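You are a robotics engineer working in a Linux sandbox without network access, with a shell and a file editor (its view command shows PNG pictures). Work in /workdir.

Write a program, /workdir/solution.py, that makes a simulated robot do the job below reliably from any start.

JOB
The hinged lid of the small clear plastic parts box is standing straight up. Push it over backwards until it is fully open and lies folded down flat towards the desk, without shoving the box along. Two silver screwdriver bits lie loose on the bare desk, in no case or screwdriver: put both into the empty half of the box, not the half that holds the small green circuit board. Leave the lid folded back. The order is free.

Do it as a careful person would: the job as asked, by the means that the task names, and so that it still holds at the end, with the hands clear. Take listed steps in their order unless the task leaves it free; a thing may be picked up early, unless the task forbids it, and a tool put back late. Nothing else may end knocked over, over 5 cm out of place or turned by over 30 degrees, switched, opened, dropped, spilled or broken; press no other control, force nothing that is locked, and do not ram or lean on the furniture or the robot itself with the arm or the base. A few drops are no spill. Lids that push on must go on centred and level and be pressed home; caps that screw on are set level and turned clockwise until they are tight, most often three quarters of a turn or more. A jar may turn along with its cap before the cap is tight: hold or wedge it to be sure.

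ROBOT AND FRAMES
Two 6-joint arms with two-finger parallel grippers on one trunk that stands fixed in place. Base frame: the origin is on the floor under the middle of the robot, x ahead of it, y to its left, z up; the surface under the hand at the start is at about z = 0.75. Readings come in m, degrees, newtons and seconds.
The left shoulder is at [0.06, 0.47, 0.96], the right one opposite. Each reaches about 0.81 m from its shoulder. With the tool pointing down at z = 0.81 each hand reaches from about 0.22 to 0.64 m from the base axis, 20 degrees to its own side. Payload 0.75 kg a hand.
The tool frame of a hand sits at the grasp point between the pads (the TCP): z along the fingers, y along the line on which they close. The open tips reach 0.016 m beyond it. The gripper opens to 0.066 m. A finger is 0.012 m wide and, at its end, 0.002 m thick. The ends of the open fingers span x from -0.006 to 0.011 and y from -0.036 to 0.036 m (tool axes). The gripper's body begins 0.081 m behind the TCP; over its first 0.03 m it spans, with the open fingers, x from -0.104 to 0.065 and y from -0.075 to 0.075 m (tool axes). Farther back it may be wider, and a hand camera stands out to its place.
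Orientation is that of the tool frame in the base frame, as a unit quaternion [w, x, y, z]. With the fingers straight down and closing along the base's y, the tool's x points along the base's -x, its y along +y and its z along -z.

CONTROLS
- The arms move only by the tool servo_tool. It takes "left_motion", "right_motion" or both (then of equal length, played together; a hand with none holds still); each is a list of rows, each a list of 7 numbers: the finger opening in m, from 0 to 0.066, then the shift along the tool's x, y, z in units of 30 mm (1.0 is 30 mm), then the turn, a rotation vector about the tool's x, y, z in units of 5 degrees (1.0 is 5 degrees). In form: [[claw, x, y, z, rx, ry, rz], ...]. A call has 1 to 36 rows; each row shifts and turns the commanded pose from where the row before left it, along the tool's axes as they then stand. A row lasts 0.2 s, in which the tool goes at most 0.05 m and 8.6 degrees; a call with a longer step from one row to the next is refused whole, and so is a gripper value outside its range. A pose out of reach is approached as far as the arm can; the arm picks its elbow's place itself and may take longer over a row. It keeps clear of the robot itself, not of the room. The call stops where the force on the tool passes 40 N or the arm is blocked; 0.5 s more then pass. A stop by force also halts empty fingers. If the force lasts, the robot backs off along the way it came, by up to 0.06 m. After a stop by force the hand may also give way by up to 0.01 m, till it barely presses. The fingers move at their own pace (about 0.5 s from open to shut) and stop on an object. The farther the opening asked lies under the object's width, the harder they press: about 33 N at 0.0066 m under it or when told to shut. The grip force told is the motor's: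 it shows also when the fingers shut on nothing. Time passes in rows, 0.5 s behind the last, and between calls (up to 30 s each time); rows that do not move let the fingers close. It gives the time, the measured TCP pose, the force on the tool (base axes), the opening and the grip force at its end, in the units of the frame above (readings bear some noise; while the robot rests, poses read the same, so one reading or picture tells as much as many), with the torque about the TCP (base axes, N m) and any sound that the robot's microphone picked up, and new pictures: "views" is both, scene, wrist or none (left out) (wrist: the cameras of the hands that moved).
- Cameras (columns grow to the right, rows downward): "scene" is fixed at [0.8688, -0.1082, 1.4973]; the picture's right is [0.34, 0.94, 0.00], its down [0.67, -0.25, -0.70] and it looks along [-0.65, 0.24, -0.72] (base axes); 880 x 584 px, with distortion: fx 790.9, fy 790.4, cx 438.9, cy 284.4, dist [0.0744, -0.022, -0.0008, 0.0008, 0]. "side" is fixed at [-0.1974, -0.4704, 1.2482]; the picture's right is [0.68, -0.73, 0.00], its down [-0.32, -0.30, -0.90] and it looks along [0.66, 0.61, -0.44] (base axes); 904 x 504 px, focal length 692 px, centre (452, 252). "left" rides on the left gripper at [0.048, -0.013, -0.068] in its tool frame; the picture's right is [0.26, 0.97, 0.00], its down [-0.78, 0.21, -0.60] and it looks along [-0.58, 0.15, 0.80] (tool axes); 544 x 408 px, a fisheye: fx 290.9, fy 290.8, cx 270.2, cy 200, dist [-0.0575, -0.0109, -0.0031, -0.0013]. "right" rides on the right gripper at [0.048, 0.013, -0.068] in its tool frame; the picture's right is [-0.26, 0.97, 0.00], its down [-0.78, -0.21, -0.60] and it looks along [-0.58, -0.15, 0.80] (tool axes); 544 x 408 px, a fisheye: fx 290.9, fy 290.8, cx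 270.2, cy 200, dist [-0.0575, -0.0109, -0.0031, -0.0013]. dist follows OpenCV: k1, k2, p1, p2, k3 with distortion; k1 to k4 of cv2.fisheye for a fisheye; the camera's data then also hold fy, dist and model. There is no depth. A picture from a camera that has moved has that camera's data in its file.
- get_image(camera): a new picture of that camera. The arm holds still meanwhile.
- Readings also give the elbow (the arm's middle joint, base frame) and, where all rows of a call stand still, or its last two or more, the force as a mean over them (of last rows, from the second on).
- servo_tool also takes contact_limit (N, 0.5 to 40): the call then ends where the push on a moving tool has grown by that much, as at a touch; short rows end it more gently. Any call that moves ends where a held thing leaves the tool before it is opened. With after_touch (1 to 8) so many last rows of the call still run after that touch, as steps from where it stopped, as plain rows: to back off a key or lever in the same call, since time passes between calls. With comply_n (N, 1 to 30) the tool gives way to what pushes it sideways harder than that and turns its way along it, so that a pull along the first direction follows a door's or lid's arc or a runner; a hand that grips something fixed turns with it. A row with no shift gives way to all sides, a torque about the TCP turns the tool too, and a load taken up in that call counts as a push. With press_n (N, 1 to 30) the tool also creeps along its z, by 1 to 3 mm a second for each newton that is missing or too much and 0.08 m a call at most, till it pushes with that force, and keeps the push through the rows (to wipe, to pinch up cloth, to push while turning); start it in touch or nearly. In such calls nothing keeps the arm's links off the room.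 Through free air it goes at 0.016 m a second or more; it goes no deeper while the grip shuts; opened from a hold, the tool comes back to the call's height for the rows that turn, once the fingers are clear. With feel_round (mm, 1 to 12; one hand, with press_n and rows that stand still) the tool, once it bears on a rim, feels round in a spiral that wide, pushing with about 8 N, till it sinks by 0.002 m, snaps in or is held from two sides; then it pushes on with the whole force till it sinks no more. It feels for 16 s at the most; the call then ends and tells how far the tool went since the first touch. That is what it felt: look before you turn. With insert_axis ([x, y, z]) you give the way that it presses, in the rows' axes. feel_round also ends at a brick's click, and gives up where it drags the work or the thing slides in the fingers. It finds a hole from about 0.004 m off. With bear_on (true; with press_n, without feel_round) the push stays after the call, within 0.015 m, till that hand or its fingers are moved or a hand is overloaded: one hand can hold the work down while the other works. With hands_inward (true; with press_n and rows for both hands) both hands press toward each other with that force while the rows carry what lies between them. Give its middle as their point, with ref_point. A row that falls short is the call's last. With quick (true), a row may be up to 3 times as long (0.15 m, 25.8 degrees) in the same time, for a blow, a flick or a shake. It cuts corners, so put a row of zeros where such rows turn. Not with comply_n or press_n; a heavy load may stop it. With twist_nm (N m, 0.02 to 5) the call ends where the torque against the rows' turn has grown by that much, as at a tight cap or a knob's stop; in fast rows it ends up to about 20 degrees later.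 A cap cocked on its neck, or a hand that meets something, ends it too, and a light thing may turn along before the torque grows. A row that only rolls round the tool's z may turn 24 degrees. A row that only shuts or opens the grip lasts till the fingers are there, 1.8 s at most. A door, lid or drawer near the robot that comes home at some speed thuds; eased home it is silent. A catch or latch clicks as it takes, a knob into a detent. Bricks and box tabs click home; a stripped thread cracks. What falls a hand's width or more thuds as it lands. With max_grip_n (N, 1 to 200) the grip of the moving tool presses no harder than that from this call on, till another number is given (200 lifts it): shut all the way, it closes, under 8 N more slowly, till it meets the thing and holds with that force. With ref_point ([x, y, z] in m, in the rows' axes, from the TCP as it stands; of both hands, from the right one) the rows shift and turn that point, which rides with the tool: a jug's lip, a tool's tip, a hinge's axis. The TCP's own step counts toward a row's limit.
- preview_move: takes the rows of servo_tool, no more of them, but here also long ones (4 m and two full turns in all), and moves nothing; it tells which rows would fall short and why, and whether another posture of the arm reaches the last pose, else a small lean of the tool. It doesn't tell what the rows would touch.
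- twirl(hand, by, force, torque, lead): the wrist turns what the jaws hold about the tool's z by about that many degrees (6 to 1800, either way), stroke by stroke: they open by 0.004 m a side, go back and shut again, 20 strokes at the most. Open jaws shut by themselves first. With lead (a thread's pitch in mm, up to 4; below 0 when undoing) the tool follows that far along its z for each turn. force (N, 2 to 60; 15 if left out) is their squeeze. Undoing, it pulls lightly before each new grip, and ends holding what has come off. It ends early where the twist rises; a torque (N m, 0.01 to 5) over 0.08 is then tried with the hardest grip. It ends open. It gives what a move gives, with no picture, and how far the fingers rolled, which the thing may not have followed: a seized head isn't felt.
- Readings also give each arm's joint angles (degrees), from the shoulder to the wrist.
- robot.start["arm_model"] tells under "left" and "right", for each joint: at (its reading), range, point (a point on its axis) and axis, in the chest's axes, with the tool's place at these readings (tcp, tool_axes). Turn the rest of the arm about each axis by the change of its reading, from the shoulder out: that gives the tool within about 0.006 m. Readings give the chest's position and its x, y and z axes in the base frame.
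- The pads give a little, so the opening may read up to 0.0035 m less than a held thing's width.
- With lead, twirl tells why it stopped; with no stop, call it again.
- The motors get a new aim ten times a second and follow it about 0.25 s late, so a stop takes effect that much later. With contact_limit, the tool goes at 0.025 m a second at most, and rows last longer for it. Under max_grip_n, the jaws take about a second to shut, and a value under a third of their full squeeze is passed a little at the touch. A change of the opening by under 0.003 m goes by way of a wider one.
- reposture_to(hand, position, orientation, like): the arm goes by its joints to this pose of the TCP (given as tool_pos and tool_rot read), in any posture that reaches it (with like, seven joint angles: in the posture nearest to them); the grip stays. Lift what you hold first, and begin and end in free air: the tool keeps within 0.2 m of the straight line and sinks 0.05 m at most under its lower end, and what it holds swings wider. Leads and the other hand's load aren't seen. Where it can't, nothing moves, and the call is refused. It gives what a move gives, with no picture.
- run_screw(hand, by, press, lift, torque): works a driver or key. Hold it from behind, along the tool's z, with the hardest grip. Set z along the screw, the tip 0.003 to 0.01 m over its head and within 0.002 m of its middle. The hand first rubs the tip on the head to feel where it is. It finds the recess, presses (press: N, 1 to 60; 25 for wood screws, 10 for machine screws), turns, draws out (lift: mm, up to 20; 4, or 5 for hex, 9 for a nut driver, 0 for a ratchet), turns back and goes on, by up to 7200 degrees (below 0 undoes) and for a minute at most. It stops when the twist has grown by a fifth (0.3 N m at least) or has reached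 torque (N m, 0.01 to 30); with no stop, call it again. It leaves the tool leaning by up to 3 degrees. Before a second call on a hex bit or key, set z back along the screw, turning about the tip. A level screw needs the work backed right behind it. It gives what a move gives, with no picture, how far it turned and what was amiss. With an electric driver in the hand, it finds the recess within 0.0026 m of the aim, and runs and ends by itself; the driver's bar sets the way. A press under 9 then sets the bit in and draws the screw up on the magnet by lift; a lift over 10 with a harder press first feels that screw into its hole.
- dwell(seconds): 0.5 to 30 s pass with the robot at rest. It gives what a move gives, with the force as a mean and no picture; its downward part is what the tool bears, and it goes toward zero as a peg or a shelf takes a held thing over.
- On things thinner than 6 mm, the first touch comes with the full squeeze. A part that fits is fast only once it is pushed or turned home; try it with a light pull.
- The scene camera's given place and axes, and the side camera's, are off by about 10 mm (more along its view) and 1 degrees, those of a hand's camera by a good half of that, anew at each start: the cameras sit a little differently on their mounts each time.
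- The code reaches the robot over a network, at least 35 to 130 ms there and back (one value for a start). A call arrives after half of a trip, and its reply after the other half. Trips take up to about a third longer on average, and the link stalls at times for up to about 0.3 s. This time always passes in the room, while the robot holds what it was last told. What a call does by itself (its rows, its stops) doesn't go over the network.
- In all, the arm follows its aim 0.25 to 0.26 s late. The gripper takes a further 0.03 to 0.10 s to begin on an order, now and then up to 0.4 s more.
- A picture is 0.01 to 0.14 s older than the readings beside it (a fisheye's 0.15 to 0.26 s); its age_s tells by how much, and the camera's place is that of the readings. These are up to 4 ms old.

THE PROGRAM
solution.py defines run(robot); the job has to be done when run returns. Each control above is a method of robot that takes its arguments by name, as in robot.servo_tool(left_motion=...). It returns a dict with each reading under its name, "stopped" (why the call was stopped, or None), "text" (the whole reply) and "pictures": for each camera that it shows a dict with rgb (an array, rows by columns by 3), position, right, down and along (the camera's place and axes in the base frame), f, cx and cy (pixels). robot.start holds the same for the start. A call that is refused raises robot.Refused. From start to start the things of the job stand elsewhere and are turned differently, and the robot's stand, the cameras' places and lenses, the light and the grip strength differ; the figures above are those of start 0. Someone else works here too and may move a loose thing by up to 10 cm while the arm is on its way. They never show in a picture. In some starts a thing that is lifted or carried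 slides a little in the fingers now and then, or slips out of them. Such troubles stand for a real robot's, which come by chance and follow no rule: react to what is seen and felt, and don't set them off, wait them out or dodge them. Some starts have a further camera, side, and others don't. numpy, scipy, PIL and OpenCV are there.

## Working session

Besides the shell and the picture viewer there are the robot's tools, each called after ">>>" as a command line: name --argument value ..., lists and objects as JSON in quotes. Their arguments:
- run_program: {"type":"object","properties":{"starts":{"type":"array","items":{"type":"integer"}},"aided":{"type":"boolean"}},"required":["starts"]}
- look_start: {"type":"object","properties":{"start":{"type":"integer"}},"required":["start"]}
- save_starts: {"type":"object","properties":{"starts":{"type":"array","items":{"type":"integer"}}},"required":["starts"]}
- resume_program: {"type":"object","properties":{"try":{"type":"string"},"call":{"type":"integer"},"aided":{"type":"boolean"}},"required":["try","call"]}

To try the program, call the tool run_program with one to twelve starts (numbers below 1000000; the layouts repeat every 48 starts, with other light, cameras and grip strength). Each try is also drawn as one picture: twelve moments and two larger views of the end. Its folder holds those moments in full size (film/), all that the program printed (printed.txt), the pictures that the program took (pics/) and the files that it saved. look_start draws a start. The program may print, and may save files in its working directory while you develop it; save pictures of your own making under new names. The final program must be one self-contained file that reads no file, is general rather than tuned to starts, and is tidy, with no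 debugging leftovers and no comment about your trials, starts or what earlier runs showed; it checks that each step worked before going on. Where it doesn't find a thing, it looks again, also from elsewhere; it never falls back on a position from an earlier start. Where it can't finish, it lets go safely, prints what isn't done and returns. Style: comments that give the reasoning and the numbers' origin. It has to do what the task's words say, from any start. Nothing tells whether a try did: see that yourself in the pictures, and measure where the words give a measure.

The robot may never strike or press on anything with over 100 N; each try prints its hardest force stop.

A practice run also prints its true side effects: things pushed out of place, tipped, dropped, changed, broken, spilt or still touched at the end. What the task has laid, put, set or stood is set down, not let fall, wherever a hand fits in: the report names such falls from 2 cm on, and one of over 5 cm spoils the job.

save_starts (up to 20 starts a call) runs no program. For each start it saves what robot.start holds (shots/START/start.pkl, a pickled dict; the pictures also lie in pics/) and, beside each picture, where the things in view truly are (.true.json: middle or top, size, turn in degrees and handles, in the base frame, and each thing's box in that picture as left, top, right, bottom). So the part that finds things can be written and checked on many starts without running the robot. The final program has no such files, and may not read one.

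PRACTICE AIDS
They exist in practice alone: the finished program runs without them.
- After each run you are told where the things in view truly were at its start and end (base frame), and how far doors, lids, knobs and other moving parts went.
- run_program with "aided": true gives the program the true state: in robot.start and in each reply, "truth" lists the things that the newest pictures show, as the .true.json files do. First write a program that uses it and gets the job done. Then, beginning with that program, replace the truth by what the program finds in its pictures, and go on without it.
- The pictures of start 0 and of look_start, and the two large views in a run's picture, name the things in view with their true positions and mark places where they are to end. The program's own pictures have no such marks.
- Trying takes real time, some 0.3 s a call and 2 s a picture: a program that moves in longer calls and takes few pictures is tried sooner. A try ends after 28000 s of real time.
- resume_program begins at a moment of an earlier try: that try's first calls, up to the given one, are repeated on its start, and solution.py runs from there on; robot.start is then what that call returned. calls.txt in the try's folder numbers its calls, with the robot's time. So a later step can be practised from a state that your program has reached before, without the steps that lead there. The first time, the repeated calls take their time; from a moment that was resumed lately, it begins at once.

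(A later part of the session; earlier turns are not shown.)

View /workdir/tmp/last_views_041.png

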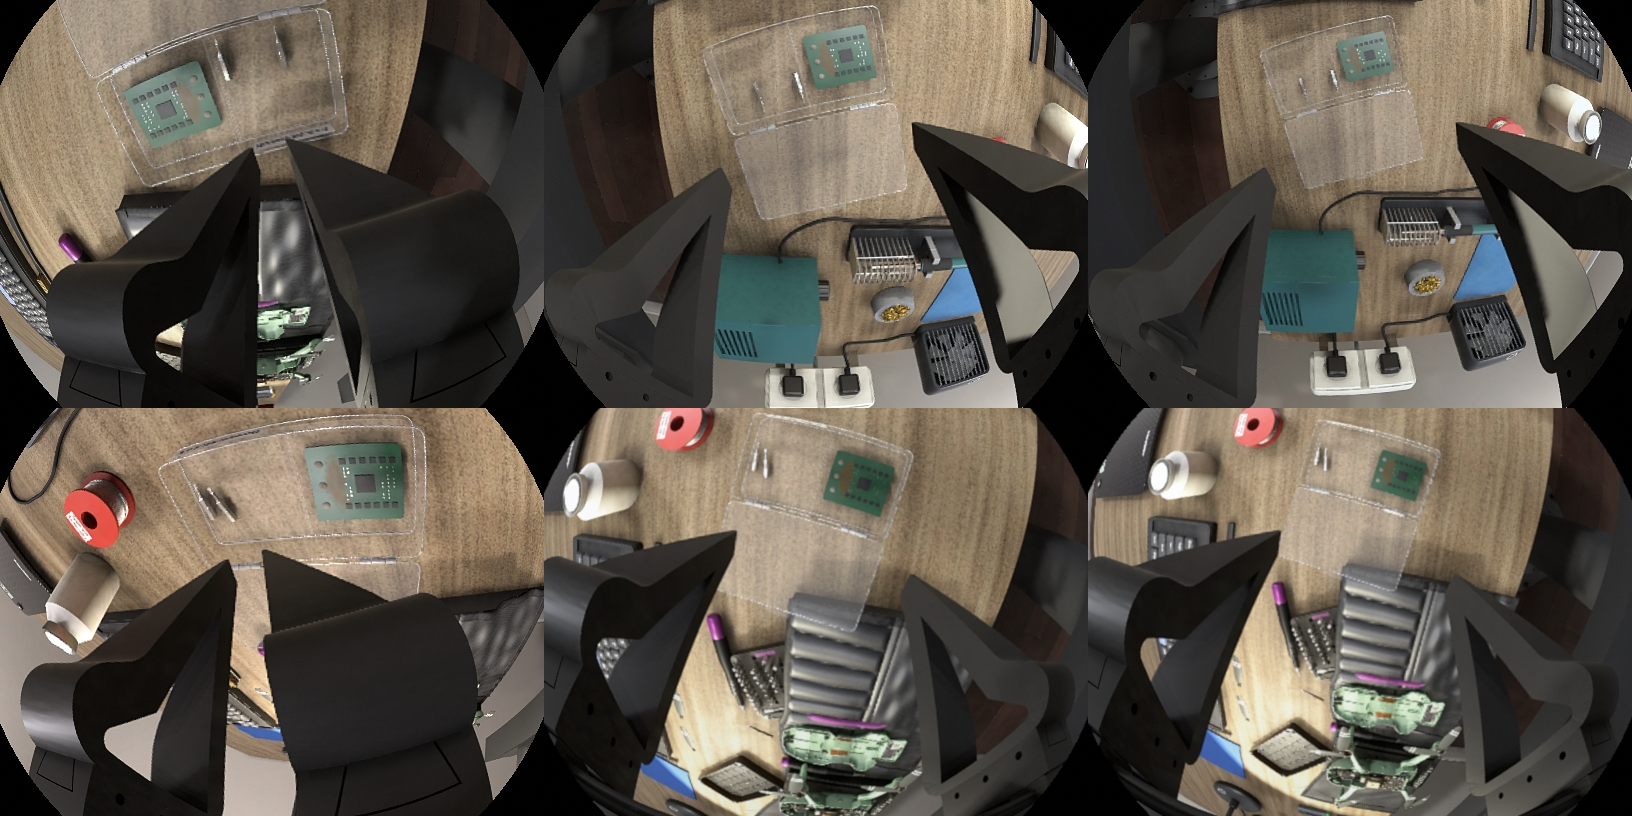

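```bash
cd /workdir; ls runs/041_start921308/pics/*.png | xargs -n1 basename | tr '\n' ' '; echo; sed -n 60,112p runs/041_start921308/calls.txt | cut -c1-170; grep -n "^def \|^class \|    def " src/p4_plan.py src/p5_job.py
```

```text
000_left.png 000_right.png 000_scene.png 000_side.png 004_left.png 006_left.png 008_left.png 011_left.png 013_left.png 015_left.png 018_left.png 020_left.png 024_right.png 026_right.png 029_right.png 031_right.png 033_right.png 036_right.png 038_right.png 040_right.png 043_right.png 045_right.png 048_right.png 050_right.png 052_right.png 055_right.png 057_right.png 071_right.png 073_right.png 077_left.png 081_left.png 083_left.png 086_left.png 093_left.png 102_left.png 118_left.png 120_left.png 126_right.png 129_right.png 131_right.png 133_right.png 140_right.png 147_right.png 149_right.png 151_right.png 164_right.png 167_right.png 170_right.png 
60 83.9 s servo_tool
61 84.1 s get_image
62 88.0 s servo_tool
63 91.2 s servo_tool
64 91.3 s get_image
65 96.4 s servo_tool
66 98.2 s servo_tool
67 98.3 s get_image
68 100.0 s servo_tool
69 100.1 s get_image
70 101.6 s servo_tool
71 101.7 s get_image
72 104.0 s servo_tool
73 105.0 s servo_tool
74 106.0 s servo_tool
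75 107.1 s servo_tool
76 108.1 s servo_tool
77 108.2 s get_image
78 109.5 s servo_tool
79 110.5 s servo_tool
80 111.5 s servo_tool
81 113.4 s servo_tool
82 115.2 s servo_tool
83 122.7 s servo_tool
84 122.8 s get_image
85 126.5 s servo_tool
86 127.6 s servo_tool
87 128.6 s servo_tool
88 129.7 s servo_tool
89 130.7 s servo_tool
90 131.7 s servo_tool
91 132.7 s servo_tool
92 133.8 s servo_tool
93 134.8 s servo_tool
94 135.8 s servo_tool
95 136.8 s servo_tool
96 138.0 s servo_tool
97 140.8 s servo_tool
98 141.0 s get_image
99 143.0 s servo_tool
100 143.1 s get_image
101 144.8 s servo_tool
102 149.7 s servo_tool
103 152.5 s servo_tool
104 152.6 s get_image
105 154.7 s servo_tool
106 156.7 s servo_tool
107 156.8 s get_image
108 158.5 s servo_tool
109 158.6 s get_image
110 160.1 s servo_tool
111 160.2 s get_image
112 162.5 s servo_tool
src/p4_plan.py:15:def hand_points(opening):
src/p4_plan.py:29:class Desk:
src/p4_plan.py:38:    def __init__(self, shots, box):
src/p4_plan.py:58:    def gap(self, points):
src/p4_plan.py:62:    def risk(self, points):
src/p4_plan.py:68:    def way(self, arm, start, end, box, lid):
src/p4_plan.py:97:def best_pose(arm, options, opening, desk, clearance, caution=1.0):
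src/p4_plan.py:120:def leans(yaw, pitches, rolls):
src/p4_plan.py:125:def plan_grasp(arm, bit, desk, box, lid, failed=()):
src/p4_plan.py:142:def plan_place(arm, desk, box, taken):
src/p4_plan.py:161:def plan_stopover(giver, taker, desk, box, lid):
src/p5_job.py:14:class Job:
src/p5_job.py:17:    def __init__(self, robot):
src/p5_job.py:30:    def use(self, arm):
src/p5_job.py:35:    def box_arm(self):
src/p5_job.py:38:    def look(self, arm):
src/p5_job.py:41:    def survey(self):
src/p5_job.py:63:    def box_from_afar(self):
src/p5_job.py:70:    def facing_lid(self, arm):
src/p5_job.py:75:    def over_box(self, arm):
src/p5_job.py:92:    def inspect(self, arm):
src/p5_job.py:106:        def board_places(tilt):
src/p5_job.py:118:    def look_inside(self, arm, expected):
src/p5_job.py:128:    def slipped_into_box(self, arm, lead):
src/p5_job.py:136:    def note(self, bits):
src/p5_job.py:143:    def failed_yaws(self, bit):
src/p5_job.py:146:    def worth_trying(self, bit):
src/p5_job.py:151:    def bits_near(self, view, point, radius):
src/p5_job.py:158:    def lid_down(self):
src/p5_job.py:162:    def stroke(self, arm, path):
src/p5_job.py:174:    def arc(self, start, end):
src/p5_job.py:181:    def fold_lid(self, arm):
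src/p5_job.py:190:    def tip_lid(self, arm):
src/p5_job.py:195:    def raise_lid(self, arm):
src/p5_job.py:205:    def in_lids_way(self, arm, bit):
src/p5_job.py:212:    def bit_behind_lid(self, arm):
src/p5_job.py:227:    def open_lid(self):
src/p5_job.py:249:    def pick(self, arm, bit):
src/p5_job.py:284:    def straddle(self, arm, bit, pose, to_shank):
src/p5_job.py:305:    def fetch(self, lead):
src/p5_job.py:330:    def carry(self, arm, pose):
src/p5_job.py:342:    def set_down(self, arm, pose):
src/p5_job.py:354:    def lay_aside(self, arm):
src/p5_job.py:364:    def place_inside(self, arm):
src/p5_job.py:373:    def box_from_close(self, arm):
src/p5_job.py:383:    def put_in_box(self, arm, pose):
src/p5_job.py:400:    def deliver(self, arm):
src/p5_job.py:414:    def step(self):
src/p5_job.py:435:    def attempt(self, action, *arguments):
src/p5_job.py:443:    def let_go(self, arm):
src/p5_job.py:449:    def work(self):
src/p5_job.py:462:def run(robot):
```

```bash
cd /workdir; sed -n 95,162p src/p4_plan.py; sed -n 116,135p src/p5_job.py; sed -n 328,470p src/p5_job.py; python - <<'E'
import cv2, numpy as np
d='runs/041_start921308/pics/'
cv2.imwrite('tmp/v921308.png',np.vstack([np.hstack([cv2.imread(d+f) for f in ('093_left.png','102_left.png')]),np.hstack([cv2.imread(d+f) for f in ('118_left.png','120_left.png')])]))
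E
```

```text
def best_pose(arm, options, opening, desk, clearance, caution=1.0):
    """The cheapest of the options that the arm reaches and that keeps clear of the box, or None.

    clearance(points) is the distance from the box's parts. The hand is truly up to 6 degrees from where it is
    read, so what is needed grows with the distance from the fingertips: 3 mm there, 12 mm at the rail.
    """
    outline, rated = hand_points(opening), []
    needed = 0.003 + 0.075 * np.linalg.norm(outline, axis=1)
    for option in options:
        axes = attitude(option.yaw, option.lean)
        if arm.stretch(option.tip, axes) > REACH or abs(wrap(option.yaw - arm.bearing(option.tip))) > 160:
            continue
        points = option.tip + outline @ axes.T
        spare = (clearance(points) / needed).min()
        if spare > 1.0:
            cost = option.cost + caution * desk.risk(points) + 4 * max(2.5 - spare, 0.0) ** 2
            rated.append(option._replace(cost=cost))
    for option in sorted(rated, key=lambda option: option.cost):
        if arm.joints_allow(option.tip, option.lean):
            return option
    return None


def leans(yaw, pitches, rolls):
    """(lean, pitch, roll) for the fingers tilted along the hand's heading and across it."""
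    return [((pitch * unit(yaw) + roll * unit(yaw + 90))[:2], pitch, roll) for pitch in pitches for roll in rolls]


def plan_grasp(arm, bit, desk, box, lid, failed=()):
    """A tilt along the bit is harmless; a tilt across it lifts one finger.

    The pads turn a bit that lies up to 30 degrees askew; at 45 they may as well push it out from between them.
    Leaning out of the arm's plane, the hand is up to 1 mm a degree from where it is read.
    `failed` holds the headings with which this bit has been missed, maybe because the hand stood on something.
    """
    options, sideways = [], unit(arm.bearing(bit.place) + 90)[:2]
    for skew in range(-45, 46, 15):
        for yaw in (bit.axis + skew, bit.axis + skew + 180):
            cost = (skew / 30) ** 2 + (skew / 26) ** 4 + 5 * sum(abs(wrap(yaw - other)) < 10 for other in failed)
            options += [Pose(at_height(bit.place, DESK), yaw, lean,
                             cost + (pitch / 12) ** 2 + (roll / 4) ** 2 + (lean @ sideways / 10) ** 2)
                        for lean, pitch, roll in leans(yaw, range(-35, 36, 5), range(-12, 13, 4))]
    return best_pose(arm, options, 0.024, desk, lambda points: box.clearance(points, lid), 1.0 + len(failed))


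def plan_place(arm, desk, box, taken):
    """In the empty half, beside what lies there. Facing across the hinge keeps the board in the hand's view.

    The hand's error changes as it rolls, so it rather keeps the heading from which it has seen the box.
    """
    options, facing = [], yaw_and_lean(arm.axes)[0]
    for u in (0.02, 0.023, 0.04, 0.043):     # off the middle, so that the fingers fit in beside the first bit
        # An opening finger would flick a bit that lies within 10 mm; the hand's error adds 5 mm to that.
        crowding = sum((max(0.015 - abs(other - u), 0.0) / 0.003) ** 2 for other in taken)
        for v in (-0.044, -0.038, -0.032):
            tip = box.point(u, v, FLOOR_Z + 0.004)
            for yaw in (box.yaw + 90, box.yaw - 90):
                cost = crowding + abs(wrap(yaw - facing)) / 180 + u / 0.03       # filled from the divider outwards
                options += [Pose(tip, yaw, lean, cost + (pitch / 14) ** 2 + (roll / 14) ** 2)
                            for lean, pitch, roll in leans(yaw, range(-32, 33, 4), range(-32, 33, 4))
                            if np.hypot(pitch, roll) < 35]
    return best_pose(arm, options, 0.011, desk, lambda points: box.clearance(points, LID_FLAT))


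def plan_stopover(giver, taker, desk, box, lid):
    """A roomy spot out of the lid's way where one arm can lay the bit down and the other, or the same, take it up.
        self.desk = Desk(self.desk.shots, self.box)      # the tilt had shifted the map too

    def look_inside(self, arm, expected):
        """Counts the bits in the empty half from close by; once more if one is missing, as a shadow may hide it."""
        for beyond, distance in ((0.014, 0.085), (0.035, 0.115)):        # the camera sees what is short of the fingers
            spot = self.box.empty_half + beyond * unit(yaw_and_lean(arm.axes)[0])
            arm.move(spot - distance * arm.axes[:, 2], step=0.012, via=[at_height(arm.tip, max(arm.tip[2], CARRY))])
            view = self.look(arm)
            self.inside = bits_inside(view, find_box(view) or self.box)
            if len(self.inside) >= expected:
                break

    def slipped_into_box(self, arm, lead):
        """Whether a bit that the fingers lost over the box, or close by it, shows in the empty half."""
        if lead.quality != CERTAIN or not self.lid_down() or self.box.outside(lead.place) > 0.03:
            return False
        self.over_box(arm)
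        self.look_inside(arm, self.delivered + 1)
        return len(self.inside) > self.delivered

            self.pick(arm, bit)

    def carry(self, arm, pose):
        way, low = self.desk.way(arm, arm.tip, pose.tip, self.box, self.lid)
        low = low and not any(apart(point, bump) < 0.04 for point in way for bump in arm.bumps)
        height = CARRY if low else TRAVEL
        arm.rise(height)
        way = [at_height(point, height) for point in way]
        arm.move(way[-1], pose.yaw, pose.lean, step=0.016, via=way[:-1])
        if not low:
            arm.move(at_height(pose.tip, CARRY), pose.yaw, pose.lean, step=0.016)
        if not arm.holds():
            raise Trouble("the bit slipped out")

    def set_down(self, arm, pose):
        """Down by feel, and open in two stages, so that the bit is neither let fall nor flicked."""
        arm.move(pose.tip + 0.005 * UP, pose.yaw, pose.lean, step=0.004, via=[pose.tip + 0.028 * UP])
        arm.lower(pose.tip[2] - 0.009)
        if self.box.outside(pose.tip) < 0:   # fingers that press on the light box would drag it as they open
            arm.relax()
        if not arm.holds():
            raise Trouble("the bit slipped out")
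        arm.grip(0.007)
        arm.grip(0.011)
        self.vain_surveys = 0

    def lay_aside(self, arm):
        """On the bare desk, out of the lid's way, where the arm that is nearer the box can take the bit up again."""
        taker = min(self.arms, key=lambda arm: apart(arm.shoulder, self.box.empty_half))
        pose = plan_stopover(arm, taker, self.desk, self.box, self.lid)
        if pose is None:
            raise Trouble("there is no free spot for the bit")
        self.carry(arm, pose)
        self.set_down(arm, pose)
        self.leads.insert(0, Bit(at_height(pose.tip, BIT_Z), pose.yaw, CERTAIN))

    def place_inside(self, arm):
        """Where to set the bit down. The first bit spares the other hand's best spot if that hand has less choice."""
        pose = plan_place(arm, self.desk, self.box, self.inside)
        if pose and not self.inside:
            theirs = plan_place(next(other for other in self.arms if other is not arm), self.desk, self.box, [])
            if theirs and theirs.cost > pose.cost:
                return plan_place(arm, self.desk, self.box, [self.box.local(theirs.tip)[0]])
        return pose

    def box_from_close(self, arm):
        """The box as this hand sees it in this posture; leaning, the hand is up to 35 mm from where it is read."""
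        for shift in (0.008, -0.012, 0.024, 0.0):        # gets glare, the picture's edge or a finger off the board
            box = find_box(self.look(arm))
            if box and box.matches(self.box, 0.04):
                return box
            arm.move(arm.tip + arm.axes @ [shift, 0.0, -0.015], step=0.012)
        self.over_box(arm)
        raise Trouble("the box is no longer where it was")

    def put_in_box(self, arm, pose):
        """Stops over the empty half to find the box once more, then sets the bit down on its floor."""
        for _ in range(3):
            ahead = unit(pose.yaw)           # the board is in view when the fingers point 5 mm beyond its middle
            beyond = 0.005 - (CARRY - BOARD_Z) * np.tan(np.radians(pose.lean @ ahead[:2]))
            self.carry(arm, pose._replace(tip=self.box.point(0.026, -0.038, CARRY) + beyond * ahead))
            self.box = self.box_from_close(arm)
            pose = self.place_inside(arm)
            if pose is None:
                return self.lay_aside(arm)
            # The hand's error changes as it turns, so any more than a slight turn calls for another look.
            if Rotation.from_matrix(arm.axes.T @ attitude(pose.yaw, pose.lean)).magnitude() < np.radians(15):
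                break
        self.set_down(arm, pose)
        self.delivered += 1
        self.look_inside(arm, self.delivered)

    def deliver(self, arm):
        pose = self.place_inside(arm) if self.lid_down() else None
        try:
            if pose:
                self.put_in_box(arm, pose)
            else:
                self.lay_aside(arm)
        except Trouble:
            if not arm.holds():
                self.leads.insert(0, Bit(at_height(arm.tip, BIT_Z), 0.0, CERTAIN))
            raise

    # ---- the whole job

    def step(self):
        """Does the next thing; False when nothing is left to do. The lid comes first: it is in the hands' way."""
        holder = next((arm for arm in self.arms if arm.holds()), None)
        if self.desk is None:
            self.survey()
        elif holder:
            self.deliver(holder)
        elif not self.lid_down():
            self.open_lid()
        elif min(self.delivered, len(self.inside)) >= 2:
            self.inspect(self.box_arm())     # the hands have been close by the lid since it was measured
            return not self.lid_down()
        elif self.leads:
            self.fetch(self.leads.pop(0))
        elif self.vain_surveys < (1 if max(self.delivered, len(self.inside)) >= 2 else len(SURVEY_CHANGES)):
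            self.vain_surveys += 1
            self.survey()
        else:
            return False
        return True

    def attempt(self, action, *arguments):
        """The action's result, or None if it went wrong."""
        try:
            return action(*arguments)
        except (Trouble, self.robot.Refused) as trouble:
            print(f"Setback: {trouble}.")
            return None

    def let_go(self, arm):
        """A bit that is still in the hand is lowered onto whatever lies below it."""
        if arm.holds():
            arm.lower(DESK - 0.006)
            arm.grip(0.011)

    def work(self):
        for _ in range(50):                  # the job takes 5 to 14 steps; the rest are for false leads and retries
            if self.attempt(self.step) is False or sum(len(arm.bumps) for arm in self.arms) > 5:
                break
        for arm in self.arms:
            self.attempt(self.let_go, arm)
            self.attempt(arm.park)
        undone = [] if self.lid >= FOLDED else ["the lid doesn't show as folded flat"]
        if min(self.delivered, len(self.inside)) < 2:
            undone.append(f"of the two bits, {self.delivered} went into the box and {len(self.inside)} show there")
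        print(f"Not done: {'; '.join(undone)}." if undone else "Done: the lid lies flat and both bits are in the box.")


def run(robot):
    Job(robot).work()
```

View /workdir/tmp/v921308.png

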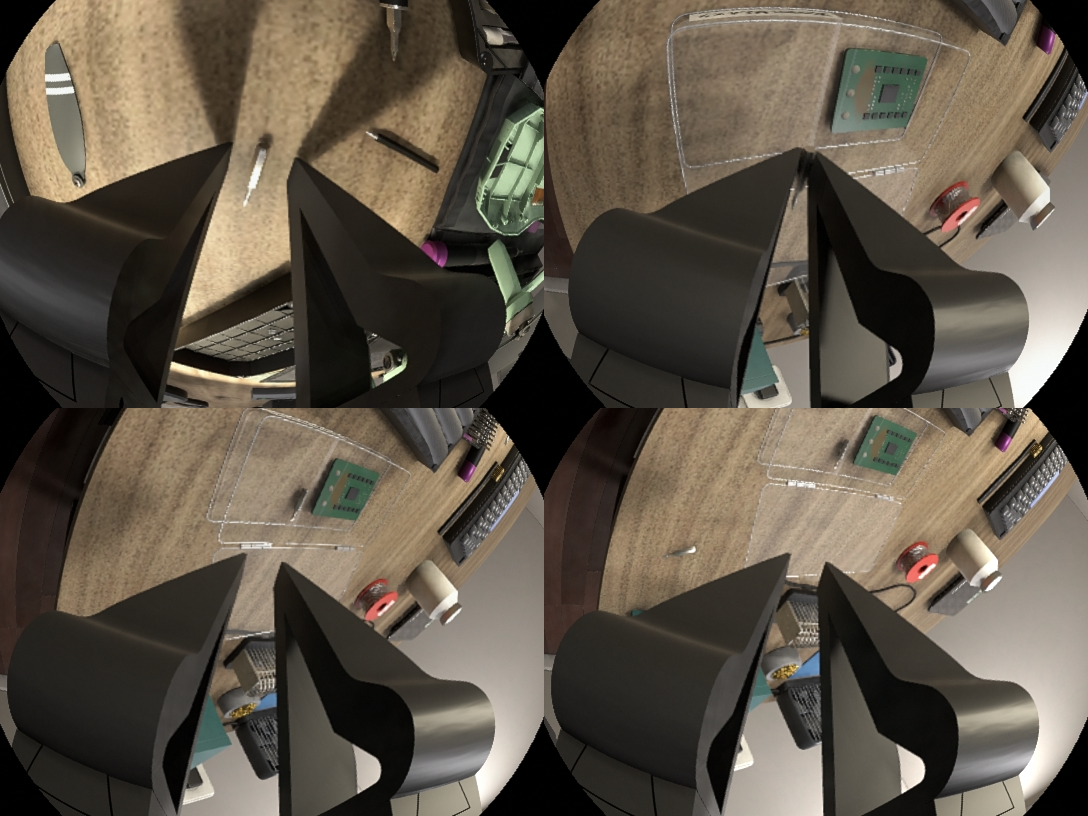

